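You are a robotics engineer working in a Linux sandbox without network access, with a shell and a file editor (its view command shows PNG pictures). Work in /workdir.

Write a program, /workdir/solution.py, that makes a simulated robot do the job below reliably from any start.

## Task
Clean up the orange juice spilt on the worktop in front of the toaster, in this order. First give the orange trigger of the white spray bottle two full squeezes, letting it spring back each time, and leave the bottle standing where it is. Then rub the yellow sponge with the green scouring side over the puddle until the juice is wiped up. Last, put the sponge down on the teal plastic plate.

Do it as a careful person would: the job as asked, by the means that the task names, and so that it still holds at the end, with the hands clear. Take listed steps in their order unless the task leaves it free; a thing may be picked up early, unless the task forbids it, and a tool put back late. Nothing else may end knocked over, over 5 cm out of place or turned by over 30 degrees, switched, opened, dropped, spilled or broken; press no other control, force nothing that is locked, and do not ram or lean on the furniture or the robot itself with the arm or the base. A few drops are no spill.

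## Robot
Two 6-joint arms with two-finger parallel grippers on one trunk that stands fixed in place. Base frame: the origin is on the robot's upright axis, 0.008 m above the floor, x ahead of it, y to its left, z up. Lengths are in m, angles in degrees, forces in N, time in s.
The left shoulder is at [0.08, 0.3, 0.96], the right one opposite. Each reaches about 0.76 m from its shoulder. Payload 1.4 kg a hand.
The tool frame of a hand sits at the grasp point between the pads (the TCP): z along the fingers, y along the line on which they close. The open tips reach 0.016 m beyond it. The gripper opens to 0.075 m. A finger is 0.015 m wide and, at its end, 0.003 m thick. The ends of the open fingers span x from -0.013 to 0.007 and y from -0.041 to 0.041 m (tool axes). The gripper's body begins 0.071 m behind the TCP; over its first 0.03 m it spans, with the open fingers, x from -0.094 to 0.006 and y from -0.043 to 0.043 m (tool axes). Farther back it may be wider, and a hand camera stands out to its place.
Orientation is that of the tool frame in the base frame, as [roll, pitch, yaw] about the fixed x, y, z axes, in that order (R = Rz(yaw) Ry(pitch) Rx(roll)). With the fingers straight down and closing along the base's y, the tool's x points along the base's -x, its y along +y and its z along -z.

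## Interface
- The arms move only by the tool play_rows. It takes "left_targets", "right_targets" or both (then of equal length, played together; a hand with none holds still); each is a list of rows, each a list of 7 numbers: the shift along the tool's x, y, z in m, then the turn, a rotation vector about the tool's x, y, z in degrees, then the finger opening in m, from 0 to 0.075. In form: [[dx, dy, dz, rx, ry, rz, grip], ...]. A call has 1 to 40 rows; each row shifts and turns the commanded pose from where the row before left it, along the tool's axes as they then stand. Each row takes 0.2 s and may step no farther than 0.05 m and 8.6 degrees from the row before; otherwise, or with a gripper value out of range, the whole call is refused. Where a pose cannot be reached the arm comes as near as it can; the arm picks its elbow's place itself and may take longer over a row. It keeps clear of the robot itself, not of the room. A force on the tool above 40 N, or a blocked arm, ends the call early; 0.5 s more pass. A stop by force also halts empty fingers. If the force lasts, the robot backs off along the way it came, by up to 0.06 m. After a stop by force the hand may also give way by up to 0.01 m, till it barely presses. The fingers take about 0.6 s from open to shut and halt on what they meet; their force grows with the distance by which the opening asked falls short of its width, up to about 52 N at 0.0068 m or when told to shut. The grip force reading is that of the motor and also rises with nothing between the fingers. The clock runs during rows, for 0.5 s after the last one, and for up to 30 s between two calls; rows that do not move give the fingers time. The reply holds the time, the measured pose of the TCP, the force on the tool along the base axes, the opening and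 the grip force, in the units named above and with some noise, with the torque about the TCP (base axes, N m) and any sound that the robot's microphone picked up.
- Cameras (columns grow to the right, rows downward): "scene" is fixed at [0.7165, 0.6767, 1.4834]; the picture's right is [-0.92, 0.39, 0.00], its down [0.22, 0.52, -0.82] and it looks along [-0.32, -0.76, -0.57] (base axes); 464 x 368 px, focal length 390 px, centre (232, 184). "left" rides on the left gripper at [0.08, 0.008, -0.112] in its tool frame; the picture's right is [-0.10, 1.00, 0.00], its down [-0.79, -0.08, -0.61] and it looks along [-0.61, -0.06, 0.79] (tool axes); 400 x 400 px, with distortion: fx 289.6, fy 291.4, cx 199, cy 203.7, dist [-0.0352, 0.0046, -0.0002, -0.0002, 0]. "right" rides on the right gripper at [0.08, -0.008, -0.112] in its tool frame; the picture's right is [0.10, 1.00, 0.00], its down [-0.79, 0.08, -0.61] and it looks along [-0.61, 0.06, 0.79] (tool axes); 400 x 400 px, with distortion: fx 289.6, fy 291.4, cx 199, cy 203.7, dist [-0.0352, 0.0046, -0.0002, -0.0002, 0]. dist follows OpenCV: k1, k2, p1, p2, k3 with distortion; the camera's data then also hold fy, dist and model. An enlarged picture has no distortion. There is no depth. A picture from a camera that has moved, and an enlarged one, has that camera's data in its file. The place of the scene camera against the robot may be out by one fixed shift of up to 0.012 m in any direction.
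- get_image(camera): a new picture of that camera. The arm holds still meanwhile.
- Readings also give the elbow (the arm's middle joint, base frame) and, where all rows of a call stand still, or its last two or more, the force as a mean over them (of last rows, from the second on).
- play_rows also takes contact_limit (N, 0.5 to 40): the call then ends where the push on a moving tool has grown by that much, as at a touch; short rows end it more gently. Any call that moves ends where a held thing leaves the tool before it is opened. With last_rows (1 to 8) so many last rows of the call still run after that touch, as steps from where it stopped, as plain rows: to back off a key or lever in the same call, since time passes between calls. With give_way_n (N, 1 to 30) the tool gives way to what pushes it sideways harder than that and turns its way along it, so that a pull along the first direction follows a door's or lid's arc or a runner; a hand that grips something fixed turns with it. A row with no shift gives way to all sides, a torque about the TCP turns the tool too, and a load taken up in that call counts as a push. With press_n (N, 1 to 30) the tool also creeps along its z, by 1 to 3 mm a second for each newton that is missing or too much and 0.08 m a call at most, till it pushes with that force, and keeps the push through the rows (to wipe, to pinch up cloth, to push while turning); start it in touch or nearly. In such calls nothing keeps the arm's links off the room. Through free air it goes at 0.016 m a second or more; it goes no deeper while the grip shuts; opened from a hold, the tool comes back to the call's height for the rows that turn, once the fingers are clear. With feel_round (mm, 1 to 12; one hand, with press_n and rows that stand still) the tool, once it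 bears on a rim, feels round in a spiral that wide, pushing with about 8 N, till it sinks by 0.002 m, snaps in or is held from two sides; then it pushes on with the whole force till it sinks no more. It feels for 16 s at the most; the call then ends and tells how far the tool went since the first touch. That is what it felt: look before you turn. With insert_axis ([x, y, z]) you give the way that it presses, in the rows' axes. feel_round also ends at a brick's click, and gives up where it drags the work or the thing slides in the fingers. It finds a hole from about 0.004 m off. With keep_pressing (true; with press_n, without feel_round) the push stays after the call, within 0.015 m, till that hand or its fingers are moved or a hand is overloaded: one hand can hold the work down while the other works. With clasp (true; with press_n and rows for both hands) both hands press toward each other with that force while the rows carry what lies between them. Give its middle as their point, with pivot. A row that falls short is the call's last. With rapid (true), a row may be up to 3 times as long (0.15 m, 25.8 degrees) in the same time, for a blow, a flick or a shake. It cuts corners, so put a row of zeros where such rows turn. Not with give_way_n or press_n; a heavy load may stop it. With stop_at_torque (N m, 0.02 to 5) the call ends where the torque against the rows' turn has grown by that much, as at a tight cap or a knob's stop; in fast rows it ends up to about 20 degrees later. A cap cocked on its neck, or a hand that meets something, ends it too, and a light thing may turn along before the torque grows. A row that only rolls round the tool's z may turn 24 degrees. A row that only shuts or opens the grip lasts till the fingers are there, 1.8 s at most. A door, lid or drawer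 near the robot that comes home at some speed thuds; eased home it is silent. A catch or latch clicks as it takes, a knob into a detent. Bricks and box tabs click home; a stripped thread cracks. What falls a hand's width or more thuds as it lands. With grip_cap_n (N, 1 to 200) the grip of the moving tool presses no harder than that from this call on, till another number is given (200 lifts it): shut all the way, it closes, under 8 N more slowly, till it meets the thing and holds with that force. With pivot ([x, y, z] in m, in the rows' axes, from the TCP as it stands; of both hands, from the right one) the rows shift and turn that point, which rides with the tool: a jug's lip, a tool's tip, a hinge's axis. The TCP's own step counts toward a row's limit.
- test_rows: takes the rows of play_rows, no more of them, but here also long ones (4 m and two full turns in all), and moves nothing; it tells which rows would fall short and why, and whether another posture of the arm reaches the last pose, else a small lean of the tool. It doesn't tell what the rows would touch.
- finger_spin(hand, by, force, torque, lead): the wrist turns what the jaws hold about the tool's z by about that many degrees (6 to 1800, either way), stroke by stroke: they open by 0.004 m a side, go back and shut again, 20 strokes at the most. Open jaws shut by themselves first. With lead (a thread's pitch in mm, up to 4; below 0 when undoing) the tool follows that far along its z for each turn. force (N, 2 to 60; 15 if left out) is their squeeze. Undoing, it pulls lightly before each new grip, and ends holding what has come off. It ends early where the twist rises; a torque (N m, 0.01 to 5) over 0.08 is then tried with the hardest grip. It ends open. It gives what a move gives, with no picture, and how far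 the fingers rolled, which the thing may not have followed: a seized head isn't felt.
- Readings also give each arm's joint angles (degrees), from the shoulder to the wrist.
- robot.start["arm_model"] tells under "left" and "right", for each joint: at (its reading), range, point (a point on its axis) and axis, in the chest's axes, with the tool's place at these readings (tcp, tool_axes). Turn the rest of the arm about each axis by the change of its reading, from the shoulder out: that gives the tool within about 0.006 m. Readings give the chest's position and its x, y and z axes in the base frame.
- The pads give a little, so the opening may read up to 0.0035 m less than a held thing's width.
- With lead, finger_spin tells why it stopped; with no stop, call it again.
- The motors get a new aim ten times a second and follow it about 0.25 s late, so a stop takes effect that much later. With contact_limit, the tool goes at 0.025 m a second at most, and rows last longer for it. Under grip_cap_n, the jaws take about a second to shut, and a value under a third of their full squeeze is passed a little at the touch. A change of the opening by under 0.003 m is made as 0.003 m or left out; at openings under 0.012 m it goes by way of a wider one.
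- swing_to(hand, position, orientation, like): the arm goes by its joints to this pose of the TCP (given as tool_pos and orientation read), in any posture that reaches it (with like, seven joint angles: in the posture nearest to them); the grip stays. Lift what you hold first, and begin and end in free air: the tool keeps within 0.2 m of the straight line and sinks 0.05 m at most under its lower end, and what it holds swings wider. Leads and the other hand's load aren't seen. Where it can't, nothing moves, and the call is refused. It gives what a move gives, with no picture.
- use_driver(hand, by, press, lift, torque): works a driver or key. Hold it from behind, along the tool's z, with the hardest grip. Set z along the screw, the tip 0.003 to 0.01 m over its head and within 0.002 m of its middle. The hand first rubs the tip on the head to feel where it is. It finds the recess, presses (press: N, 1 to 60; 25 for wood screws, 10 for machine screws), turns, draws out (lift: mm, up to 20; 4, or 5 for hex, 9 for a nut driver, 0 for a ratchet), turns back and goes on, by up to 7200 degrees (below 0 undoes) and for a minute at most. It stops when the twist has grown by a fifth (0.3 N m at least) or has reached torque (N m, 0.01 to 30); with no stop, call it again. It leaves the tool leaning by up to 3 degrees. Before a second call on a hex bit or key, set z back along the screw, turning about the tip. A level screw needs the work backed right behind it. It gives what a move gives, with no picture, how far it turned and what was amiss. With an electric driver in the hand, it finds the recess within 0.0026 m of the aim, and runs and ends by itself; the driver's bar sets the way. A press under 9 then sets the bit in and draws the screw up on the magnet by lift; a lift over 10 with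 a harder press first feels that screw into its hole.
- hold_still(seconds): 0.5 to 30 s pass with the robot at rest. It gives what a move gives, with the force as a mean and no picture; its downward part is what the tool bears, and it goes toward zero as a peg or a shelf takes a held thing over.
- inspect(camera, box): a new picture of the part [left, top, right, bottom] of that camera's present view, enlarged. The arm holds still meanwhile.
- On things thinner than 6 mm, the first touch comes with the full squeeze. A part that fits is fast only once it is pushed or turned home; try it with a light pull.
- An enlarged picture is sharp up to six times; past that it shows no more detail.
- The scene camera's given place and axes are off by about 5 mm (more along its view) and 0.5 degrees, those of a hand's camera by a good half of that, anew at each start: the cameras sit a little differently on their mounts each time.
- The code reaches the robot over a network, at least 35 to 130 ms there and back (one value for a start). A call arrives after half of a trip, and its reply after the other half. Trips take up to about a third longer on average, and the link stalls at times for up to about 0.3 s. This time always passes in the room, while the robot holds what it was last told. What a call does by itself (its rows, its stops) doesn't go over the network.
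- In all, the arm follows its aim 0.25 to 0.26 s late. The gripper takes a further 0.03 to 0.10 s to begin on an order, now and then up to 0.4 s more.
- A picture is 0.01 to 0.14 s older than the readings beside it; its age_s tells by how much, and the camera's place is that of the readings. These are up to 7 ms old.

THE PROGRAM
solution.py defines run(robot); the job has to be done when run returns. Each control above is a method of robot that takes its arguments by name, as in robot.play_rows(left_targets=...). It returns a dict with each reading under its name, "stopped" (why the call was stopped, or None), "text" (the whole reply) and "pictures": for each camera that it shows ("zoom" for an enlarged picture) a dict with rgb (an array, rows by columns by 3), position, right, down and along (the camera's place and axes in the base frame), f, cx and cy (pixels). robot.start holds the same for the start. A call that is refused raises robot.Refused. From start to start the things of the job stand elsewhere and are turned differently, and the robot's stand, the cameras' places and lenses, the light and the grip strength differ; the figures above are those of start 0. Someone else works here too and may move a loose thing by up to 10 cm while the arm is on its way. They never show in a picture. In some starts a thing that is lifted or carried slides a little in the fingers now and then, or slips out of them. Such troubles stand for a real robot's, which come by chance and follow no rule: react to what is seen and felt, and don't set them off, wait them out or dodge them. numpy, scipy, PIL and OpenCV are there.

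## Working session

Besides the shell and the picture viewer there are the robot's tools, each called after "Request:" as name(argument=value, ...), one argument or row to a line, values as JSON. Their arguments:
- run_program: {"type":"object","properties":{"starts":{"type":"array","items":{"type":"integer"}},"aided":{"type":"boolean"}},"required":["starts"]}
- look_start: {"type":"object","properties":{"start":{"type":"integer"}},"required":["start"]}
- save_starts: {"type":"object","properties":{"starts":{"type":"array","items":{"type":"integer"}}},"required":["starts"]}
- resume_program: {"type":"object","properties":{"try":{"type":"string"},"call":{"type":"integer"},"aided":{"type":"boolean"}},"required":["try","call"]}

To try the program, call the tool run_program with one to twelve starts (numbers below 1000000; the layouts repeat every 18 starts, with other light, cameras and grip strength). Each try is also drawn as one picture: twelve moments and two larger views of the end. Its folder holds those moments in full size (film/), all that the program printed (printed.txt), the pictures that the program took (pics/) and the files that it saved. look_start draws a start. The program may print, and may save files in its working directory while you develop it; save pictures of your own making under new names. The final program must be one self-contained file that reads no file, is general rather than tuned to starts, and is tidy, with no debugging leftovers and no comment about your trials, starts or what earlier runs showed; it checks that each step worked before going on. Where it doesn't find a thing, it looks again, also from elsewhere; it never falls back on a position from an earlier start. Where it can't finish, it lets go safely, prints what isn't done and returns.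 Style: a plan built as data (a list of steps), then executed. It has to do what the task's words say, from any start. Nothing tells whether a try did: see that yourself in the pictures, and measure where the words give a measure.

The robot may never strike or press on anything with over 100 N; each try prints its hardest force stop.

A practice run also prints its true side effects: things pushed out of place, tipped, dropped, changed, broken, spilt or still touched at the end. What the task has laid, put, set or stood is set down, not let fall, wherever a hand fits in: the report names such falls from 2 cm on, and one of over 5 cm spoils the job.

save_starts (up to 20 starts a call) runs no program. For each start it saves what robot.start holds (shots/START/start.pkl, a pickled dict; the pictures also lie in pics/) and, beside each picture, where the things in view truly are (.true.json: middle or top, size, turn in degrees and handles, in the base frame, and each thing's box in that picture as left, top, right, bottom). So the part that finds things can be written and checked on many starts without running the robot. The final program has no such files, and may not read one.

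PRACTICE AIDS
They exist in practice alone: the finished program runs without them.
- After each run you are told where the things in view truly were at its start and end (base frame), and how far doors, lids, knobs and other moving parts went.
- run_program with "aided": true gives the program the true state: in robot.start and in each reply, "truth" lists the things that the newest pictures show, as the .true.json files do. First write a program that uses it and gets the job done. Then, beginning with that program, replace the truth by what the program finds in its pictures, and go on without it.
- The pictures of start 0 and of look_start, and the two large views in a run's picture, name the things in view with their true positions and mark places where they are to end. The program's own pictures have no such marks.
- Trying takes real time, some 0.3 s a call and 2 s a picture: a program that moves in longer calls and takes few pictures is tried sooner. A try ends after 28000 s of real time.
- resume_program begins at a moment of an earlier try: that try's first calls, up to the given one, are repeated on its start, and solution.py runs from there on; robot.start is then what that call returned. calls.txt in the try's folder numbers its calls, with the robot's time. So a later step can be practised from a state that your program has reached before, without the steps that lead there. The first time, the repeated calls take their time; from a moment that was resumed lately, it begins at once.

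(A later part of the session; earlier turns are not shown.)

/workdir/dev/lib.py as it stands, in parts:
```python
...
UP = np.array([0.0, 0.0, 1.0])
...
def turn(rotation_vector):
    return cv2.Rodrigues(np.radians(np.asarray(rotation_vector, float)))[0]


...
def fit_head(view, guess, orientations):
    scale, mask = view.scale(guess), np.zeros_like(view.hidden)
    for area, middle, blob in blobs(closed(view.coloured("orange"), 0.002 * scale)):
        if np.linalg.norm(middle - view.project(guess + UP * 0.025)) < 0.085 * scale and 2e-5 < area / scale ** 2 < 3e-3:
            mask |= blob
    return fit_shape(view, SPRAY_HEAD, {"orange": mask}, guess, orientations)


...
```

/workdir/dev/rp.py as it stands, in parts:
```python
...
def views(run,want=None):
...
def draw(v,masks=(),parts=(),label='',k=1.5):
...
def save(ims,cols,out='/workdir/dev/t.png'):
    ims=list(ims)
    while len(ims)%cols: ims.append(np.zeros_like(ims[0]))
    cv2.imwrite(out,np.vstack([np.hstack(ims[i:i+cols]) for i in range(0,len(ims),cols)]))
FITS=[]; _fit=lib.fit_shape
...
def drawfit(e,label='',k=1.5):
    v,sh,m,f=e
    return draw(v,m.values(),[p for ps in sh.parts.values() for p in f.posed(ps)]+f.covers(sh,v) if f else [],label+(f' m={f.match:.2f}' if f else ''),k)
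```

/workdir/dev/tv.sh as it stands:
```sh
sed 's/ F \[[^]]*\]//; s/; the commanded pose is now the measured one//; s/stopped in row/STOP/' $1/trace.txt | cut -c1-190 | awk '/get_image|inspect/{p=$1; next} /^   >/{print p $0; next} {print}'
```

Request:
run_program(
  starts=[0,2,9,11,17,26],
  aided=true,
)

```text
start 0: the program ran to its end; ended at 104 s after 80 calls; force stops 0; side effects: none; picture: runs/014_start0/film.png
truly, at the start (base frame, m): second spray bottle trigger middle [0.552, -0.285, 1.127], turned to -0.0 degrees (shut 0.0, open 20.0); sponge middle [0.433, -0.009, 0.918]; plastic plate middle [0.623, 0.242, 0.913], turned 7.0 degrees; spray bottle middle [0.528, -0.313, 1.037], turned -130.0 degrees; egg cup middle [0.676, -0.386, 0.929], turned -90.0 degrees; pot cupboard right door middle [0.427, -0.291, 0.474], turned to 0.0 degrees (shut 0.0, open 105.0)
truly, at the end (base frame, m): second spray bottle trigger middle [0.551, -0.28, 1.127], turned to -0.0 degrees (shut 0.0, open 20.0); sponge middle [0.633, 0.244, 0.927]; plastic plate middle [0.626, 0.242, 0.913], turned 7.0 degrees; spray bottle middle [0.529, -0.309, 1.037], turned -125.0 degrees; egg cup middle [0.676, -0.386, 0.929], turned -90.0 degrees
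truly, parts that move: second spray bottle trigger turns from 0 (shut) to 20 (open) degrees: -0 at the start, -0 to 20 on the way, -0 at the end; pot cupboard right door turns from 0 (shut) to 105 (open) degrees: 0 at the start, 0 to 0 on the way, 0 at the end; left cancel key slides from 0 (shut) to 2 (open) mm: -0 at the start, -0 to -0 on the way, -0 at the end; right toaster lever slides from 0 (shut) to 68 (open) mm: -0 at the start, -0 to -0 on the way, -0 at the end; left browning slider slides from 0 (shut) to 54 (open) mm: 27 at the start, 27 to 27 on the way, 27 at the end; left toaster lever slides from 0 (shut) to 68 (open) mm: -0 at the start, -0 to -0 on the way, -0 at the end; right browning slider slides from 0 (shut) to 54 (open) mm: 27 at the start, 27 to 27 on the way, 27 at the end; timer clear key slides from 0 (shut) to 2 (open) mm: -0 at the start, -0 to -0 on the way, -0 at the end
Done: sprayed twice, wiped up the juice and put the sponge on the plate.

start 2: the program ran to its end; ended at 403 s after 260 calls; force stops 0; side effects: none; picture: runs/014_start2/film.png
truly, at the start (base frame, m): second spray bottle trigger middle [0.55, -0.26, 1.127], turned to -0.0 degrees (shut 0.0, open 20.0); sponge middle [0.585, 0.05, 0.918]; plastic plate middle [0.556, 0.251, 0.913], turned 138.0 degrees; spray bottle middle [0.528, -0.289, 1.037], turned -127.0 degrees; egg cup middle [0.68, -0.354, 0.929], turned -87.0 degrees; pot cupboard right door middle [0.426, -0.272, 0.474], turned to 0.0 degrees (shut 0.0, open 105.0); pot cupboard left door middle [0.405, 0.148, 0.474], turned to 0.0 degrees (shut 0.0, open 105.0)
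truly, at the end (base frame, m): second spray bottle trigger middle [0.551, -0.254, 1.127], turned to -0.0 degrees (shut 0.0, open 20.0); sponge middle [0.562, 0.249, 0.927]; plastic plate middle [0.556, 0.251, 0.913], turned 138.0 degrees; spray bottle middle [0.53, -0.284, 1.037], turned -125.0 degrees; egg cup middle [0.68, -0.354, 0.929], turned -87.0 degrees
truly, parts that move: second spray bottle trigger turns from 0 (shut) to 20 (open) degrees: -0 at the start, -0 to 20 on the way, -0 at the end; pot cupboard right door turns from 0 (shut) to 105 (open) degrees: 0 at the start, 0 to 0 on the way, 0 at the end; pot cupboard left door turns from 0 (shut) to 105 (open) degrees: 0 at the start, 0 to 0 on the way, 0 at the end; right toaster lever slides from 0 (shut) to 68 (open) mm: -0 at the start, -0 to -0 on the way, -0 at the end; left browning slider slides from 0 (shut) to 54 (open) mm: 27 at the start, 27 to 27 on the way, 27 at the end; left toaster lever slides from 0 (shut) to 68 (open) mm: -0 at the start, -0 to -0 on the way, -0 at the end; right browning slider slides from 0 (shut) to 54 (open) mm: 27 at the start, 27 to 27 on the way, 27 at the end
give the trigger its first squeeze: the spray head is not where it was seen
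give the trigger its first squeeze: the spray head is not where it was seen
pick up the sponge: the sponge does not come to lie where it can be taken
pick up the sponge: the sponge does not come to lie where it can be taken
pick up the sponge: the sponge does not come to lie where it can be taken
pick up the sponge: the sponge does not come to lie where it can be taken
wipe up the juice: its check did not hold
Done: sprayed twice, wiped up the juice and put the sponge on the plate.

start 9: the program crashed; ended at 113 s after 78 calls; force stops 0; side effects: sponge is still touched; picture: runs/014_start9/film.png
truly, at the start (base frame, m): second spray bottle trigger middle [0.613, -0.258, 1.131], turned to -0.0 degrees (shut 0.0, open 20.0); sponge middle [0.679, 0.055, 0.922]; plastic plate middle [0.542, 0.284, 0.917], turned -13.0 degrees; spray bottle middle [0.589, -0.285, 1.041], turned -131.0 degrees; egg cup middle [0.736, -0.361, 0.934], turned -91.0 degrees; pot cupboard right door middle [0.488, -0.261, 0.478], turned to 0.0 degrees (shut 0.0, open 105.0)
truly, at the end (base frame, m): second spray bottle trigger middle [0.617, -0.252, 1.131], turned to -0.0 degrees (shut 0.0, open 20.0); sponge middle [0.575, 0.075, 0.941]; plastic plate middle [0.542, 0.284, 0.917], turned -13.0 degrees; left browning slider middle [0.787, 0.023, 0.95], slid to 0.027 (shut 0.0, open 0.054); right browning slider middle [0.784, -0.111, 0.95], slid to 0.027 (shut 0.0, open 0.054); spray bottle middle [0.594, -0.28, 1.041], turned -129.0 degrees; left toaster lever middle [0.886, 0.021, 1.037], slid to -0.0 (shut 0.0, open 0.068); toaster middle [0.915, -0.047, 1.002], turned -91.0 degrees; right toaster lever middle [0.883, -0.113, 1.037], slid to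 -0.0 (shut 0.0, open 0.068); smart display middle [0.929, 0.235, 0.967], turned -87.0 degrees
truly, parts that move: second spray bottle trigger turns from 0 (shut) to 20 (open) degrees: -0 at the start, -0 to 20 on the way, -0 at the end; pot cupboard right door turns from 0 (shut) to 105 (open) degrees: 0 at the start, 0 to 0 on the way, 0 at the end; right toaster lever slides from 0 (shut) to 68 (open) mm: -0 at the start, -0 to -0 on the way, -0 at the end; left toaster lever slides from 0 (shut) to 68 (open) mm: -0 at the start, -0 to -0 on the way, -0 at the end; left browning slider slides from 0 (shut) to 54 (open) mm: 27 at the start, 27 to 27 on the way, 27 at the end; right browning slider slides from 0 (shut) to 54 (open) mm: 27 at the start, 27 to 27 on the way, 27 at the end
give the trigger its first squeeze: its check did not hold
solution.py:1021: RuntimeWarning: Mean of empty slice.
  arm, middle = self.watcher, expected.mean(axis=0)
  ret = um.true_divide(
Traceback (most recent call last):
  File "solution.py", line 1145, in run
    try: _run(spy)
         ~~~~^^^^^
  File "solution.py", line 1095, in run
    execute(step, job)
    ~~~~~~~^^^^^^^^^^^
  File "solution.py", line 1138, in execute
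    _job=job; say('==',step.goal); return _ex(step,job)
                                          ~~~^^^^^^^^^^
  File "solution.py", line 1081, in execute
    step.act(job)
    ~~~~~~~~^^^^^
  File "solution.py", line 1016, in wipe
    left = self.juice_seen(self.watched, 0.015)
  File "solution.py", line 1149, in _js2
    r=_js(self,e,m); say('   > juice',len(r),r.mean(0) if len(r) else '',np.ptp(r,axis=0) if len(r) else '','expected',e.mean(0),np.ptp(e,axis=0)); return r
  File "solution.py", line 1023, in juice_seen
    radius = flat_distance(expected, middle).max() + margin
             ~~~~~~~~~~~~~~~~~~~~~~~~~~~~~~~~~~~^^
ValueError: zero-size array to reduction operation maximum which has no identity

start 11: the program ran to its end; ended at 151 s after 111 calls; force stops 0; side effects: none; picture: runs/014_start11/film.png
truly, at the start (base frame, m): second spray bottle trigger middle [0.495, -0.266, 1.143], turned to -0.0 degrees (shut 0.0, open 20.0); sponge middle [0.441, 0.036, 0.934]; plastic plate middle [0.533, 0.208, 0.929], turned 101.0 degrees; spray bottle middle [0.471, -0.293, 1.053], turned -132.0 degrees; egg cup middle [0.616, -0.37, 0.946], turned -92.0 degrees
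truly, at the end (base frame, m): second spray bottle trigger middle [0.497, -0.261, 1.143], turned to -0.0 degrees (shut 0.0, open 20.0); sponge middle [0.544, 0.205, 0.944]; plastic plate middle [0.538, 0.207, 0.929], turned 101.0 degrees; spray bottle middle [0.472, -0.289, 1.053], turned -132.0 degrees; egg cup middle [0.616, -0.37, 0.946], turned -92.0 degrees; right browning slider middle [0.668, -0.121, 0.962], slid to 0.027 (shut 0.0, open 0.054); right cancel key middle [0.703, -0.122, 1.113], slid to -0.0 (shut 0.0, open 0.002)
truly, parts that move: second spray bottle trigger turns from 0 (shut) to 20 (open) degrees: -0 at the start, -0 to 20 on the way, -0 at the end; right browning slider slides from 0 (shut) to 54 (open) mm: 27 at the start, 27 to 27 on the way, 27 at the end; right cancel key slides from 0 (shut) to 2 (open) mm: -0 at the start, -0 to -0 on the way, -0 at the end; left cancel key slides from 0 (shut) to 2 (open) mm: -0 at the start, -0 to -0 on the way, -0 at the end; left browning slider slides from 0 (shut) to 54 (open) mm: 27 at the start, 27 to 27 on the way, 27 at the end; right toaster lever slides from 0 (shut) to 68 (open) mm: -0 at the start, -0 to -0 on the way, -0 at the end; left toaster lever slides from 0 (shut) to 68 (open) mm: -0 at the start, -0 to -0 on the way, -0 at the end
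give the trigger its second squeeze: its check did not hold
Done: sprayed twice, wiped up the juice and put the sponge on the plate.

start 17: the program ran to its end; ended at 52 s after 40 calls; force stops 0; side effects: sponge was laid on the spill, not wiped over it; picture: runs/014_start17/film.png
truly, at the start (base frame, m): second spray bottle trigger middle [0.539, -0.174, 1.14], turned to -0.0 degrees (shut 0.0, open 20.0); sponge middle [0.548, 0.129, 0.931]; plastic plate middle [0.534, 0.355, 0.925], turned -24.0 degrees; spray bottle middle [0.513, -0.2, 1.049], turned -135.0 degrees; egg cup middle [0.654, -0.285, 0.942], turned -95.0 degrees; pot cupboard left door middle [0.393, 0.264, 0.487], turned to 17.6 degrees (shut 0.0, open 105.0); pot cupboard right door middle [0.415, -0.168, 0.487], turned to 0.0 degrees (shut 0.0, open 105.0)
truly, at the end (base frame, m): second spray bottle trigger middle [0.541, -0.17, 1.14], turned to -0.0 degrees (shut 0.0, open 20.0); sponge middle [0.548, 0.129, 0.931]; plastic plate middle [0.534, 0.355, 0.925], turned -24.0 degrees; spray bottle middle [0.516, -0.196, 1.049], turned -135.0 degrees; egg cup middle [0.654, -0.285, 0.942], turned -95.0 degrees
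truly, parts that move: second spray bottle trigger turns from 0 (shut) to 20 (open) degrees: -0 at the start, -0 to 20 on the way, -0 at the end; pot cupboard left door turns from 0 (shut) to 105 (open) degrees: 17.6 at the start, 17.6 to 17.6 on the way, 17.6 at the end; pot cupboard right door turns from 0 (shut) to 105 (open) degrees: 0 at the start, 0 to 0 on the way, 0 at the end; right toaster lever slides from 0 (shut) to 68 (open) mm: -0 at the start, -0 to -0 on the way, -0 at the end; left browning slider slides from 0 (shut) to 54 (open) mm: 27 at the start, 27 to 27 on the way, 27 at the end; left toaster lever slides from 0 (shut) to 68 (open) mm: -0 at the start, -0 to -0 on the way, -0 at the end
give the trigger its first squeeze: the spray head is not where it was seen
give the trigger its first squeeze: the spray head is not where it was seen
give the trigger its first squeeze: the spray head is not where it was seen
Stopped: could not give the trigger its first squeeze. Not done: give the trigger its first squeeze; give the trigger its second squeeze; leave the bottle standing; pick up the sponge; wipe up the juice; put the sponge down on the plate; take the hands clear

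start 26: the program ran to its end; ended at 258 s after 162 calls; force stops 0; side effects: sponge was laid on the spill, not wiped over it; picture: runs/014_start26/film.png
truly, at the start (base frame, m): second spray bottle trigger middle [0.6, 0.168, 1.132], turned to -0.0 degrees (shut 0.0, open 20.0); sponge middle [0.451, 0.448, 0.923]; plastic plate middle [0.295, 0.566, 0.917], turned -97.0 degrees; left toaster lever middle [0.626, 0.558, 1.038], slid to -0.0 (shut 0.0, open 0.068); smart display middle [0.519, 0.748, 0.967], turned -47.0 degrees; timer start key middle [0.534, 0.762, 1.007], slid to -0.0 (shut 0.0, open 0.002); add thirty seconds key middle [0.513, 0.784, 1.007], slid to -0.0 (shut 0.0, open 0.002)
truly, at the end (base frame, m): second spray bottle trigger middle [0.599, 0.171, 1.132], turned to -0.0 degrees (shut 0.0, open 20.0); sponge middle [0.451, 0.448, 0.939]; plastic plate middle [0.295, 0.566, 0.917], turned -97.0 degrees
truly, parts that move: second spray bottle trigger turns from 0 (shut) to 20 (open) degrees: -0 at the start, -0 to 20 on the way, -0 at the end; left toaster lever slides from 0 (shut) to 68 (open) mm: -0 at the start, -0 to -0 on the way, -0 at the end; timer start key slides from 0 (shut) to 2 (open) mm: -0 at the start, -0 to -0 on the way, -0 at the end; add thirty seconds key slides from 0 (shut) to 2 (open) mm: -0 at the start, -0 to -0 on the way, -0 at the end; left browning slider slides from 0 (shut) to 54 (open) mm: 27 at the start, 27 to 27 on the way, 27 at the end; right browning slider slides from 0 (shut) to 54 (open) mm: 27 at the start, 27 to 27 on the way, 27 at the end; right toaster lever slides from 0 (shut) to 68 (open) mm: -0 at the start, -0 to -0 on the way, -0 at the end
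pick up the sponge: its check did not hold
pick up the sponge: the sponge is not where it was seen
pick up the sponge: the sponge is not where it was seen
pick up the sponge: the sponge is not where it was seen
pick up the sponge: the sponge is not where it was seen
Stopped: could not pick up the sponge. Not done: pick up the sponge; wipe up the juice; put the sponge down on the plate; take the hands clear
```

```bash
cd /workdir && sh dev/tv.sh runs/014_start17
```

```text
== raise the hands out of the way
#1 t=1.6 l n=5 [0.286, 0.3006, 0.9574] w 0.075 0.0 q [0, 0, 0, 110, 71, 90, 0]   
#2 t=5.3 l n=16 [0.1856, 0.5164, 1.0965] w 0.075 0.0 q [-60, -30, 0, 108, 58, 90, 0]   
#3 t=6.9 r n=5 [0.2795, -0.2499, 0.9568] w 0.075 0.0 q [11, 0, 0, 110, 70, 90, 11]   
#4 t=9.1 r n=8 [0.3083, -0.2956, 1.0984] w 0.075 0.2 q [2, -30, 0, 107, 59, 91, 1]   
== find the plate, the spray bottle and the juice
#6   > fit plate S [0.5369 0.3501 0.918 ] yaw 2.0 up [-0.    0.01  1.  ] m 0.84  0.0s | [0.534, 0.355, 0.925] -24.0 0
#7 t=10.7 l n=4 [0.1266, 0.5397, 1.0981] w 0.075 0.1 q [-74, -30, 0, 108, 58, 90, 0]   
#9   > fit plate S [0.5368 0.3501 0.9181] yaw 2.7 up [-0.    0.01  1.  ] m 0.99  0.0s | [0.534, 0.355, 0.925] -24.0 0
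#11   > fit spray bottle S [ 0.5205 -0.2089  1.125 ] yaw 44.1 up [ 0. -0.  1.] m 0.75  0.8s | [0.513, -0.2, 1.049] -135.0 0
== put the fingers round the trigger
#14   > fit spray bottle S [ 0.5206 -0.2091  1.1249] yaw 44.0 up [ 0. -0.  1.] m 0.75  0.8s | [0.513, -0.2, 1.049] -135.0 0
#15 t=19.7 l n=31 [0.4548, -0.1176, 1.115] w 0.075 0.1 q [47, 16, 0, 108, -42, 91, 0]   
#16   > fit spray bottle H [ 0.5132 -0.2013  1.1231] yaw 43.2 up [-0.03  0.02  1.  ] m 0.92 pad [14.7 93.2 -3.7] 0.1s | [0.513, -0.2, 1.049] -135.0 0
#17 t=21.9 l n=6 [0.495, -0.1601, 1.1064] w 0.075 0.0 q [47, 30, 0, 93, -43, 90, 0]   
#18   > fit spray bottle H [ 0.5149 -0.1988  1.1243] yaw 42.5 up [-0.03  0.02  1.  ] m 0.92 pad [ 11.5  34.7 -15.3] 0.1s | [0.513, -0.2, 1.049] -135.0 0
#19 t=23.4 l n=2 [0.4973, -0.1588, 1.1067] w 0.075 0.0 q [46, 30, 0, 93, -42, 88, 0]   
#20 t=24.2 l n=1 [0.4983, -0.1577, 1.1066] w 0.075 0.0 q [46, 30, 0, 93, -42, 88, 0]   
#21 t=24.9 l n=1 [0.4961, -0.1596, 1.1069] w 0.075 0.1 q [46, 30, 0, 93, -42, 88, 0]   
#22 t=25.7 l n=1 [0.4979, -0.1569, 1.1054] w 0.075 0.1 q [46, 30, 0, 93, -43, 88, 0]   
#23 t=26.5 l n=1 [0.4962, -0.159, 1.1061] w 0.075 0.0 q [46, 29, 0, 93, -42, 88, 0]   
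#24 t=27.2 l n=1 [0.4982, -0.1571, 1.1098] w 0.075 0.0 q [46, 29, 0, 93, -42, 88, 0]   
#25   > fit spray bottle H [ 0.5142 -0.1983  1.1252] yaw 42.6 up [-0.03  0.02  1.  ] m 0.93 pad [ 16.1  33.8 -12.8] 0.1s | [0.513, -0.2, 1.049] -135.0 0
#26 t=29.1 l n=4 [0.5175, -0.1816, 1.122] w 0.075 0.2 q [46, 36, 0, 81, -37, 89, 0]   
#27 t=30.0 l n=1 [0.5206, -0.1825, 1.1121] w 0.075 0.0 q [46, 37, 0, 81, -38, 89, 0]   
#28   > fit spray bottle H [ 0.5147 -0.1998  1.1263] yaw 42.7 up [-0.03  0.04  1.  ] m 0.91 pad [ 16.2   1.5 -12.6] 0.1s | [0.513, -0.2, 1.049] -135.0 0
== give the trigger its first squeeze
#29 t=32.1 l n=5 [0.5141, -0.1891, 1.1097] w 0.0474 25.0 q [47, 37, 0, 81, -38, 90, 0] {'grip_cap_n': 38}  ['heard: click']
#30 t=33.9 l n=6 [0.5177, -0.1856, 1.1099] w 0.075 0.1 q [46, 37, 0, 81, -37, 89, 0]   
#31   > fit spray bottle H [ 0.515  -0.1962  1.1237] yaw 14.2 up [-0.05  0.04  1.  ] m 0.6 pad [  8.5   3.3 -12.6] 0.2s | [0.513, -0.199, 1.049] -135.0 0
!! give the trigger its first squeeze: the spray head is not where it was seen
#32 t=35.3 l n=1 [0.5198, -0.1837, 1.113] w 0.075 0.1 q [46, 37, 0, 81, -38, 89, 0]   
#33 t=36.9 l n=5 [0.5149, -0.1897, 1.1132] w 0.0492 31.4 q [47, 37, 0, 81, -39, 90, 2] {'grip_cap_n': 38}  ['heard: click']
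#34 t=38.6 l n=6 [0.5189, -0.1857, 1.1139] w 0.075 0.0 q [46, 37, 0, 81, -39, 89, 1]   
#35   > fit spray bottle H [ 0.5165 -0.1947  1.1232] yaw 14.4 up [-0.07  0.06  1.  ] m 0.6 pad [ 8.   1.9 -8. ] 0.3s | [0.514, -0.197, 1.049] -135.0 0
!! give the trigger its first squeeze: the spray head is not where it was seen
#36 t=40.9 l n=5 [0.5161, -0.1885, 1.1137] w 0.0498 25.4 q [47, 37, 0, 81, -39, 90, 1] {'grip_cap_n': 38}  ['heard: click']
#37 t=42.6 l n=6 [0.52, -0.1846, 1.114] w 0.0747 0.0 q [46, 37, 0, 81, -39, 89, 1]   
#38   > fit spray bottle H [ 0.4643 -0.1544  1.0651] yaw 3.5 up [ 0. -0.  1.] m 0.22 pad [ 58.5 -39.6  50.7] 0.4s | [0.516, -0.196, 1.049] -135.0 0
!! give the trigger its first squeeze: the spray head is not where it was seen
#39 t=45.4 l n=7 [0.4531, -0.1154, 1.0999] w 0.0747 0.1 q [46, 18, 0, 112, -48, 89, 0]   
#40 t=52.2 l n=31 [0.1279, 0.5427, 1.1052] w 0.0747 0.0 q [-74, -29, 0, 106, 59, 91, 0]   
!! Stopped: could not give the trigger its first squeeze. Not done: give the trigger its first squeeze; give the trigger its second squeeze; leave the bottle standing; pick up the sponge; wi
```

```bash
cd /workdir && sh dev/tv.sh runs/014_start9 | sed 's/ q \[[^]]*\]//'
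```

```text
== raise the hands out of the way
#1 t=1.6 l n=5 [0.2839, 0.3003, 0.956] w 0.075 0.1   
#2 t=3.8 l n=8 [0.3077, 0.3007, 1.0956] w 0.075 0.1   
#3 t=5.3 r n=5 [0.2869, -0.2998, 0.9564] w 0.075 0.0   
#4 t=7.5 r n=8 [0.309, -0.2995, 1.0978] w 0.075 0.1   
== find the plate, the spray bottle and the juice
#6   > fit plate S [0.5432 0.2917 0.9068] yaw 0.8 up [-0. -0.  1.] m 0.99  0.0s | [0.542, 0.284, 0.917] -13.0 0
#7 t=9.9 l n=8 [0.2764, 0.4254, 1.0966] w 0.075 0.1   
#9   > fit plate S [0.5432 0.2918 0.907 ] yaw -1.4 up [-0.  0.  1.] m 0.99  0.0s | [0.542, 0.284, 0.917] -13.0 0
#11   > fit spray bottle S [ 0.5922 -0.2841  1.1062] yaw 47.8 up [-0. -0.  1.] m 0.95  0.8s | [0.589, -0.285, 1.041] -131.0 0
== put the fingers round the trigger
#14   > fit spray bottle S [ 0.5922 -0.2841  1.1062] yaw 47.8 up [-0. -0.  1.] m 0.95  0.8s | [0.589, -0.285, 1.041] -131.0 0
#15 t=20.8 r n=40 [0.5279, -0.1909, 1.1178] w 0.075 0.0   
#16 t=22.0 r n=3 [0.5218, -0.2007, 1.0961] w 0.075 0.1   
#17   > fit spray bottle H [ 0.5655 -0.288   1.1249] yaw 45.8 up [-0.03  0.03  1.  ] m 0.93 pad [ 32.6  85.3 -24.1] 0.2s | [0.589, -0.285, 1.041] -131.0 0
#18 t=24.4 r n=6 [0.545, -0.2497, 1.1067] w 0.075 0.0   
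#19 t=25.2 r n=1 [0.5457, -0.2472, 1.1082] w 0.075 0.1   
#20   > fit spray bottle H [ 0.5662 -0.2868  1.128 ] yaw 45.6 up [-0.03  0.03  1.  ] m 0.93 pad [ 14.   35.3 -16.8] 0.1s | [0.589, -0.285, 1.041] -131.0 0
#21 t=26.6 r n=1 [0.5461, -0.2469, 1.1134] w 0.075 0.1   
#22   > fit spray bottle H [ 0.5662 -0.2866  1.1277] yaw 45.6 up [-0.03  0.04  1.  ] m 0.93 pad [ 14.4  34.8 -11.1] 0.1s | [0.589, -0.285, 1.041] -131.0 0
#23 t=28.5 r n=4 [0.5693, -0.2734, 1.1155] w 0.075 0.1   
#24 t=29.2 r n=1 [0.5714, -0.2697, 1.114] w 0.075 0.0   
#25   > fit spray bottle H [ 0.5664 -0.2855  1.1278] yaw 45.8 up [-0.02  0.03  1.  ] m 0.91 pad [ 14.9   0.  -12.2] 0.1s | [0.589, -0.285, 1.041] -131.0 0
== give the trigger its first squeeze
#26 t=31.4 r n=5 [0.5685, -0.2735, 1.1066] w 0.0455 6.2 {'grip_cap_n': 38}  ['heard: click']
#27 t=33.2 r n=6 [0.5721, -0.2696, 1.1154] w 0.0745 0.1   
#28   > fit spray bottle H [ 0.5687 -0.2831  1.1286] yaw 45.8 up [-0.02  0.03  1.  ] m 0.89 pad [ 12.2  -0.5 -11.6] 0.1s | [0.591, -0.283, 1.041] -131.0 0
!! give the trigger its first squeeze: its check did not hold
#29 t=35.6 r n=5 [0.5695, -0.2729, 1.113] w 0.0475 33.1 {'grip_cap_n': 38}  ['heard: click']
#30 t=37.4 r n=6 [0.5732, -0.2695, 1.1138] w 0.075 0.0   
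#31   > fit spray bottle H [ 0.57   -0.2818  1.128 ] yaw 46.4 up [-0.03  0.03  1.  ] m 0.89 pad [ 11.2  -1.1 -12.6] 0.1s | [0.592, -0.282, 1.041] -130.0 0
== give the trigger its second squeeze
#32 t=38.7 r n=1 [0.5754, -0.265, 1.1132] w 0.075 0.0   
#33 t=40.4 r n=5 [0.5713, -0.2714, 1.1098] w 0.0435 25.9 {'grip_cap_n': 38}  ['heard: click']
#34 t=42.2 r n=6 [0.5751, -0.266, 1.1132] w 0.075 0.0   
#35   > fit spray bottle H [ 0.5714 -0.2798  1.1284] yaw 47.6 up [-0.02  0.03  1.  ] m 0.91 pad [ 12.6  -0.7 -13.8] 0.1s | [0.594, -0.28, 1.041] -129.0 0
== leave the bottle standing
#36 t=44.7 r n=7 [0.5016, -0.2043, 1.1064] w 0.075 0.0   
#37 t=53.4 r n=40 [0.2907, -0.2026, 1.0948] w 0.075 0.1   
#38 t=55.4 r n=7 [0.3088, -0.3002, 1.0946] w 0.075 0.1   
#40   > fit spray bottle S [ 0.5962 -0.2781  1.1071] yaw 49.7 up [-0. -0.  1.] m 0.95  0.8s | [0.594, -0.28, 1.041] -129.0 0
== pick up the sponge
#42   > fit sponge S [0.6642 0.0764 0.9494] yaw 65.7 up [-0. -0.  1.] m 0.98  0.1s | [0.679, 0.055, 0.922]  
#44   > fit plate S [0.5433 0.2918 0.9068] yaw -1.0 up [-0.  0.  1.] m 0.99  0.0s | [0.542, 0.284, 0.917] -13.0 0
#45 t=61.2 l n=19 [0.5978, 0.1033, 1.0298] w 0.075 0.0   
#46   > fit sponge H [0.6744 0.0578 0.9283] yaw 62.6 up [-0.02 -0.04  1.  ] m 0.97  0.1s | [0.679, 0.055, 0.922]  
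#47 t=63.4 l n=5 [0.6468, 0.058, 0.9808] w 0.075 0.0   
#48 t=64.2 l n=1 [0.6496, 0.0561, 0.9773] w 0.075 0.0   
#49   > fit sponge H [0.6755 0.0553 0.9261] yaw 61.5 up [ 0.01 -0.04  1.  ] m 0.8  0.2s | [0.679, 0.055, 0.922]  
#49   > fit sponge H [0.6669 0.0591 0.9141] yaw 77.4 up [ 0.98 -0.22 -0.  ] m 0.29  0.3s | [0.679, 0.055, 0.922]  
#49   > fit sponge H [0.673  0.0601 0.9151] yaw 90.6 up [-1.   -0.01  0.07] m 0.24  0.5s | [0.679, 0.055, 0.922]  
#49   > fit sponge H [0.6775 0.0547 0.9492] yaw 64.0 up [ 0.    0.05 -1.  ] m 0.49  0.2s | [0.679, 0.055, 0.922]  
#49   > fit sponge H [0.6116 0.0635 0.9795] yaw -16.5 up [ 0.94 -0.3   0.18] m 0.2  0.3s | [0.679, 0.055, 0.922]  
#49   > fit sponge H [0.6188 0.063  0.9077] yaw -52.9 up [ 0.97 -0.26 -0.04] m 0.26  0.3s | [0.679, 0.055, 0.922]  
#50 t=67.9 l n=3 [0.6501, 0.0557, 0.9779] w 0.04 0.1   
#51 t=69.0 l n=3 [0.676, 0.0481, 0.9661] w 0.04 0.0   
#52 t=69.8 l n=1 [0.6776, 0.0529, 0.9591] w 0.04 0.0   
#53 t=70.8 l n=1 [0.6765, 0.0519, 0.9597] w 0.04 0.1   
#54 t=77.6 l n=31 [0.5981, 0.084, 0.9756] w 0.04 0.0   
#55 t=78.9 l n=3 [0.5982, 0.0843, 0.9733] w 0.075 0.0   
#56 t=80.0 l n=4 [0.5931, 0.0961, 0.9926] w 0.075 0.1   ["left hand out of reach, approached as far as the arm can: row 2 (row 2: the arm can't take that pose 
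#57   > fit sponge H [0.6041 0.0885 0.9273] yaw 1.8 up [-0.07 -0.01  1.  ] m 0.97  0.1s | [0.598, 0.082, 0.922]  
#58 t=83.6 l n=12 [0.5754, 0.0868, 0.9696] w 0.075 0.0   
#59 t=84.4 l n=1 [0.5769, 0.0899, 0.974] w 0.075 0.1   
#60   > fit sponge H [0.5925 0.0847 0.9261] yaw 0.7 up [ 0.01 -0.04  1.  ] m 0.9  0.2s | [0.598, 0.082, 0.922]  
#61 t=85.8 l n=1 [0.5643, 0.0824, 0.9666] w 0.075 0.1   
#62 t=86.6 l n=1 [0.5651, 0.085, 0.9758] w 0.075 0.1   
#63   > fit sponge H [0.5927 0.0844 0.9269] yaw 0.7 up [ 0.01 -0.04  1.  ] m 0.87  0.2s | [0.598, 0.082, 0.922]  
#64 t=88.2 l n=2 [0.5803, 0.0841, 0.969] w 0.075 0.1   
#65 t=89.0 l n=1 [0.5811, 0.0844, 0.9629] w 0.075 0.0   
#66 t=90.1 l n=3 [0.5822, 0.085, 0.9375] w 0.075 0.2   
#67 t=90.9 l n=1 [0.5791, 0.085, 0.9318] w 0.075 0.1   
#68 t=91.7 l n=1 [0.5813, 0.0846, 0.9342] w 0.075 0.0   
#69 t=93.0 l n=3 [0.5825, 0.0839, 0.9352] w 0.044 5.8   
#70 t=94.4 l n=3 [0.5801, 0.0854, 0.9506] w 0.044 5.7   
== wipe up the juice
#71 t=96.2 r n=6 [0.2911, -0.2032, 1.0964] w 0.075 0.0   
#73   > juice 0   expected [ 0.5959 -0.0782  0.907 ] [0.0779 0.096  0.    ]
#74 t=98.3 l n=5 [0.5851, -0.0113, 0.9592] w 0.044 5.5   
#75 t=106.9 l n=40 [0.5955, -0.0824, 0.9336] w 0.044 5.4   
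#76 t=110.6 l n=16 [0.5811, -0.0168, 0.9539] w 0.044 5.5   
#77 t=112.6 l n=7 [0.5612, 0.0826, 0.9579] w 0.044 5.4   
#78 t=113.4 r n=1 [0.2911, -0.203, 1.0964] w 0.075 0.1   
```

```bash
cd /workdir/dev && cat > q2.py <<'E'
from rp import *
ims=[]
for run,hs,g,yaw in(('014_start17',[28,31,35,38],[.5147,-.1998,1.1263],42.7),):
    for i,v in views(run,hs):
        FITS.clear(); fit_head(v,np.array(g),[turn(UP*yaw)])
        ims.append(drawfit(FITS[0],f'{run} {i}',1.25))
for i,v in views('014_start9',[72,73]): ims.append(draw(v,label=str(i),k=1.25))
save(ims,3)
E
python3 q2.py; cd ..; sh dev/tv.sh runs/014_start2 | sed 's/ q \[[^]]*\]//' | awk '/fit sponge/{if($1==l)next; l=$1} {print}' | head -110
```

```text
== raise the hands out of the way
#1 t=1.6 l n=5 [0.2849, 0.3, 0.9555] w 0.0751 0.1   
#2 t=4.5 l n=12 [0.2358, 0.4739, 1.0965] w 0.0751 0.1   
#3 t=6.1 r n=5 [0.2844, -0.3034, 0.9555] w 0.0751 0.0   
#4 t=8.3 r n=8 [0.3084, -0.2998, 1.0958] w 0.0751 0.1   
== find the plate, the spray bottle and the juice
#6   > fit plate S [0.5384 0.2417 0.9059] yaw -1.3 up [0.   0.01 1.  ] m 0.99  0.0s | [0.556, 0.251, 0.913] 138.0 0
#7 t=10.0 l n=4 [0.1831, 0.5142, 1.0981] w 0.0751 0.0   
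#9   > fit plate S [0.5381 0.2419 0.9062] yaw 0.0 up [0.   0.01 1.  ] m 0.99  0.0s | [0.556, 0.251, 0.913] 138.0 0
#11   > fit spray bottle S [ 0.5148 -0.3021  1.1139] yaw 52.4 up [0.01 0.   1.  ] m 0.95  0.7s | [0.528, -0.289, 1.037] -127.0 0
== put the fingers round the trigger
#14   > fit spray bottle S [ 0.515  -0.3025  1.1136] yaw 52.4 up [0.01 0.   1.  ] m 0.95  0.6s | [0.528, -0.289, 1.037] -127.0 0
#15 t=20.6 r n=40 [0.4524, -0.2027, 1.1205] w 0.0751 0.0   
#16 t=21.9 r n=4 [0.4374, -0.2238, 1.1044] w 0.0751 0.2   
#17   > fit spray bottle H [ 0.5409 -0.2921  1.1021] yaw 55.7 up [-0.04 -0.03  1.  ] m 0.91 pad [ -2.  116.    5.9] 0.1s | [0.528, -0.289, 1.037] -127.0 0
#18 t=24.9 r n=9 [0.5139, -0.2587, 1.0867] w 0.0751 0.1   
#19 t=25.6 r n=1 [0.5152, -0.2549, 1.0894] w 0.0751 0.1   
#20   > fit spray bottle H [ 0.5358 -0.2887  1.1013] yaw 51.7 up [-0.05 -0.03  1.  ] m 0.92 pad [ 13.6  29.5 -10.8] 0.1s | [0.528, -0.289, 1.037] -127.0 0
#21 t=27.1 r n=1 [0.5128, -0.2519, 1.0858] w 0.0751 0.1   
#22 t=27.9 r n=1 [0.5123, -0.2493, 1.0866] w 0.0751 0.0   
#23   > fit spray bottle H [ 0.5363 -0.2893  1.1019] yaw 52.8 up [-0.05 -0.03  1.  ] m 0.93 pad [ 16.4  35.8 -14.1] 0.1s | [0.528, -0.289, 1.037] -127.0 0
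#24 t=29.8 r n=4 [0.5385, -0.2722, 1.0896] w 0.0751 0.0   
#25   > fit spray bottle H [ 0.5358 -0.2908  1.1021] yaw 52.0 up [-0.04 -0.03  1.  ] m 0.93 pad [ 15.8   1.5 -12. ] 0.1s | [0.528, -0.289, 1.037] -127.0 0
== give the trigger its first squeeze
#26 t=32.0 r n=5 [0.536, -0.2784, 1.0881] w 0.0478 34.1 {'grip_cap_n': 38}  ['heard: click']
#27 t=33.8 r n=6 [0.5383, -0.2751, 1.0916] w 0.0748 0.1   
#28   > fit spray bottle H [ 0.535  -0.2867  1.1008] yaw 26.3 up [-0.07 -0.01  1.  ] m 0.61 pad [10.9  2.  -8.7] 0.4s | [0.528, -0.289, 1.037] -127.0 0
!! give the trigger its first squeeze: the spray head is not where it was seen
#29 t=35.4 r n=1 [0.5409, -0.2732, 1.0826] w 0.0748 0.1   
#30 t=36.5 r n=3 [0.5389, -0.274, 1.0893] w 0.0748 0.1   
#31 t=38.1 r n=5 [0.5357, -0.2785, 1.0912] w 0.0497 34.1 {'grip_cap_n': 38}  ['heard: click']
#32 t=39.9 r n=6 [0.5369, -0.2754, 1.0963] w 0.0745 0.2   
#33   > fit spray bottle H [ 0.5364 -0.2865  1.1023] yaw 26.1 up [-0.08 -0.    1.  ] m 0.61 pad [ 8.4  2.8 -5.3] 0.2s | [0.529, -0.288, 1.037] -126.0 0
!! give the trigger its first squeeze: the spray head is not where it was seen
== put the fingers round the trigger
#34 t=42.5 r n=7 [0.4627, -0.2193, 1.084] w 0.0745 0.0   
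#35 t=51.1 r n=40 [0.3069, -0.2654, 1.0953] w 0.0745 0.0   
#36 t=52.2 r n=3 [0.3084, -0.2995, 1.0949] w 0.0745 0.2   
#38   > fit spray bottle S [ 0.5159 -0.3014  1.1133] yaw 53.7 up [0.01 0.   1.  ] m 0.95  0.7s | [0.529, -0.288, 1.037] -126.0 0
#39 t=61.7 r n=40 [0.4468, -0.2065, 1.1142] w 0.0745 0.0   
#40 t=62.9 r n=3 [0.4356, -0.2223, 1.102] w 0.0745 0.3   
#41   > fit spray bottle H [ 0.5415 -0.2903  1.1016] yaw 57.7 up [-0.03 -0.02  1.  ] m 0.9 pad [  0.4 117.9   3.2] 0.1s | [0.529, -0.288, 1.037] -126.0 0
#42 t=65.8 r n=9 [0.5136, -0.2596, 1.0867] w 0.0745 0.1   
#43 t=66.5 r n=1 [0.5142, -0.2555, 1.0865] w 0.0745 0.1   
#44   > fit spray bottle H [ 0.5362 -0.2876  1.1019] yaw 53.1 up [-0.05 -0.04  1.  ] m 0.92 pad [ 12.2  29.2 -14.5] 0.1s | [0.529, -0.288, 1.037] -126.0 0
#45 t=67.8 r n=1 [0.5117, -0.2493, 1.0928] w 0.0745 0.1   
#46 t=68.8 r n=2 [0.512, -0.2496, 1.0878] w 0.0745 0.1   
#47   > fit spray bottle H [ 0.5364 -0.2876  1.1014] yaw 53.0 up [-0.05 -0.03  1.  ] m 0.92 pad [ 14.9  34.8 -12.2] 0.1s | [0.529, -0.288, 1.037] -126.0 0
#48 t=70.7 r n=4 [0.5382, -0.2713, 1.0845] w 0.0745 0.1   
#49 t=71.5 r n=1 [0.5405, -0.2704, 1.0896] w 0.0745 0.0   
#50 t=72.3 r n=1 [0.5399, -0.2707, 1.0886] w 0.0745 0.0   
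#51   > fit spray bottle H [ 0.5362 -0.2897  1.1022] yaw 52.8 up [-0.04 -0.03  1.  ] m 0.9 pad [ 16.6   0.9 -13.1] 0.1s | [0.529, -0.288, 1.037] -126.0 0
#52 t=74.4 r n=5 [0.5352, -0.2798, 1.083] w 0.0424 24.9 {'grip_cap_n': 38}  ['heard: click']
#53 t=76.1 r n=6 [0.538, -0.2739, 1.0815] w 0.0751 0.0   
#54   > fit spray bottle H [ 0.5364 -0.2856  1.1029] yaw 53.6 up [-0.04 -0.03  1.  ] m 0.91 pad [  9.1  -2.  -20.7] 0.2s | [0.53, -0.286, 1.037] -125.0 0
== give the trigger its second squeeze
== put the fingers round the trigger
#55 t=78.8 r n=7 [0.4591, -0.2183, 1.0854] w 0.0751 0.1   
#56 t=87.4 r n=40 [0.3088, -0.2816, 1.0953] w 0.0751 0.0   
#57 t=88.4 r n=2 [0.3093, -0.2984, 1.0949] w 0.0751 0.1   
#59   > fit spray bottle S [ 0.5164 -0.2986  1.1138] yaw 54.6 up [0.01 0.   1.  ] m 0.95  0.9s | [0.53, -0.286, 1.037] -125.0 0
#60 t=98.0 r n=40 [0.4454, -0.2057, 1.1155] w 0.0751 0.1   
#61 t=99.2 r n=3 [0.4347, -0.2217, 1.1026] w 0.0751 0.1   
#62   > fit spray bottle H [ 0.5429 -0.2891  1.1026] yaw 58.2 up [-0.04 -0.02  1.  ] m 0.88 pad [  0.  119.5   3.5] 0.1s | [0.53, -0.286, 1.037] -125.0 0
#63 t=102.3 r n=10 [0.5149, -0.2575, 1.0875] w 0.0751 0.1   
#64 t=103.0 r n=1 [0.5157, -0.2543, 1.0872] w 0.0751 0.1   
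#65   > fit spray bottle H [ 0.5375 -0.2857  1.1019] yaw 53.4 up [-0.05 -0.04  1.  ] m 0.94 pad [ 12.   28.5 -13.8] 0.1s | [0.53, -0.286, 1.037] -125.0 0
#66 t=104.3 r n=1 [0.5117, -0.2479, 1.091] w 0.0751 0.1   
#67 t=105.0 r n=1 [0.5133, -0.2478, 1.0873] w 0.0751 0.1   
#68   > fit spray bottle H [ 0.5378 -0.2855  1.1017] yaw 54.4 up [-0.05 -0.03  1.  ] m 0.92 pad [ 15.5  34.2 -13.4] 0.1s | [0.53, -0.286, 1.037] -125.0 0
#69 t=107.0 r n=4 [0.5404, -0.2694, 1.088] w 0.0751 0.0   
#70   > fit spray bottle H [ 0.5377 -0.288   1.1024] yaw 53.5 up [-0.04 -0.04  1.  ] m 0.94 pad [ 15.9   1.1 -14. ] 0.1s | [0.53, -0.286, 1.037] -125.0 0
#71 t=109.1 r n=5 [0.5384, -0.2758, 1.0869] w 0.0467 33.3 {'grip_cap_n': 38}  ['heard: click']
#72 t=110.8 r n=6 [0.5406, -0.2709, 1.0867] w 0.0748 0.0   
#73   > fit spray bottle H [ 0.5375 -0.2838  1.1028] yaw 54.3 up [-0.04 -0.03  1.  ] m 0.94 pad [ 11.5  -2.6 -15.4] 0.1s | [0.53, -0.284, 1.037] -125.0 0
== leave the bottle standing
#74 t=113.3 r n=7 [0.4607, -0.2192, 1.0836] w 0.0748 0.0   
#75 t=121.9 r n=40 [0.3065, -0.2671, 1.0953] w 0.0748 0.0   
#76 t=123.1 r n=3 [0.3085, -0.2994, 1.0947] w 0.0748 0.0   
#78   > fit spray bottle S [ 0.5172 -0.2973  1.1137] yaw 55.1 up [0.01 0.   1.  ] m 0.95  0.7s | [0.53, -0.284, 1.037] -125.0 0
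== pick up the sponge
#80   > fit sponge S [0.5522 0.0595 0.9473] yaw 28.3 up [0.01 0.01 1.  ] m 0.98  0.1s | [0.585, 0.05, 0.918]  
#82   > fit plate S [0.5383 0.2417 0.9059] yaw 0.6 up [0.   0.01 1.  ] m 0.99  0.0s | [0.556, 0.251, 0.913] 138.0 0
#83 t=129.4 l n=22 [0.4857, 0.0923, 1.0261] w 0.0751 0.0   
#84   > fit sponge H [0.577  0.0564 0.9136] yaw 27.6 up [0.04 0.01 1.  ] m 0.97  0.1s | [0.585, 0.05, 0.918]  
#85 t=132.1 l n=8 [0.5541, 0.0453, 0.9649] w 0.0751 0.1   
#86   > fit sponge H [0.5802 0.05   0.9177] yaw 27.7 up [0.04 0.01 1.  ] m 0.89  0.1s | [0.585, 0.05, 0.918]  
#87 t=134.7 l n=7 [0.551, 0.0585, 0.965] w 0.0751 0.0   
#88 t=135.4 l n=1 [0.551, 0.0595, 0.9705] w 0.0751 0.1   
#89   > fit sponge H [0.581  0.0553 0.9169] yaw 27.5 up [ 0.05 -0.    1.  ] m 0.78  0.1s | [0.585, 0.05, 0.918]  
#90 t=139.7 l n=7 [0.5573, 0.044, 0.9735] w 0.0751 0.1   
#91 t=140.5 l n=1 [0.5583, 0.042, 0.9658] w 0.0751 0.1   
#92   > fit sponge H [0.58   0.0504 0.9163] yaw 27.9 up [0.04 0.01 1.  ] m 0.86  0.1s | [0.585, 0.05, 0.918]  
#93 t=143.0 l n=7 [0.5517, 0.0596, 0.9621] w 0.0751 0.0   
#94 t=143.8 l n=1 [0.5514, 0.06, 0.9724] w 0.0751 0.1   
#95   > fit sponge H [0.5804 0.0558 0.9169] yaw 27.9 up [ 0.06 -0.01  1.  ] m 0.78  0.1s | [0.585, 0.05, 0.918]  
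#96 t=147.7 l n=7 [0.5557, 0.0438, 0.9714] w 0.0751 0.0   
#97 t=148.4 l n=1 [0.5562, 0.0419, 0.9606] w 0.0751 0.1   
#98   > fit sponge H [0.5804 0.0499 0.9174] yaw 27.8 up [0.05 0.01 1.  ] m 0.76  0.1s | [0.585, 0.05, 0.918]  
#99 t=152.0 l n=7 [0.5524, 0.0596, 0.9677] w 0.0751 0.1   
#100 t=152.8 l n=1 [0.5524, 0.0593, 0.9695] w 0.0751 0.0   
#101   > fit sponge H [0.5802 0.0556 0.918 ] yaw 27.8 up [ 0.05 -0.01  1.  ] m 0.76  0.1s | [0.585, 0.05, 0.918]  
#102 t=157.0 l n=7 [0.5548, 0.0424, 0.9758] w 0.0751 0.1   
#103 t=157.8 l n=1 [0.5569, 0.0427, 0.9661] w 0.0751 0.0   
#104   > fit sponge H [0.5805 0.0501 0.9178] yaw 27.8 up [0.04 0.01 1.  ] m 0.87  0.1s | [0.585, 0.05, 0.918]  
#105 t=160.3 l n=7 [0.5505, 0.0604, 0.9644] w 0.0751 0.1   
#106 t=161.2 l n=1 [0.5535, 0.0588, 0.9808] w 0.0751 0.1   
!! pick up the sponge: the sponge does not come to lie where it can be taken
#107 t=162.2 l n=2 [0.5344, 0.0665, 0.9976] w 0.0751 0.0   
#108 t=167.2 l n=22 [0.1871, 0.5182, 1.0984] w 0.0751 0.0   
```

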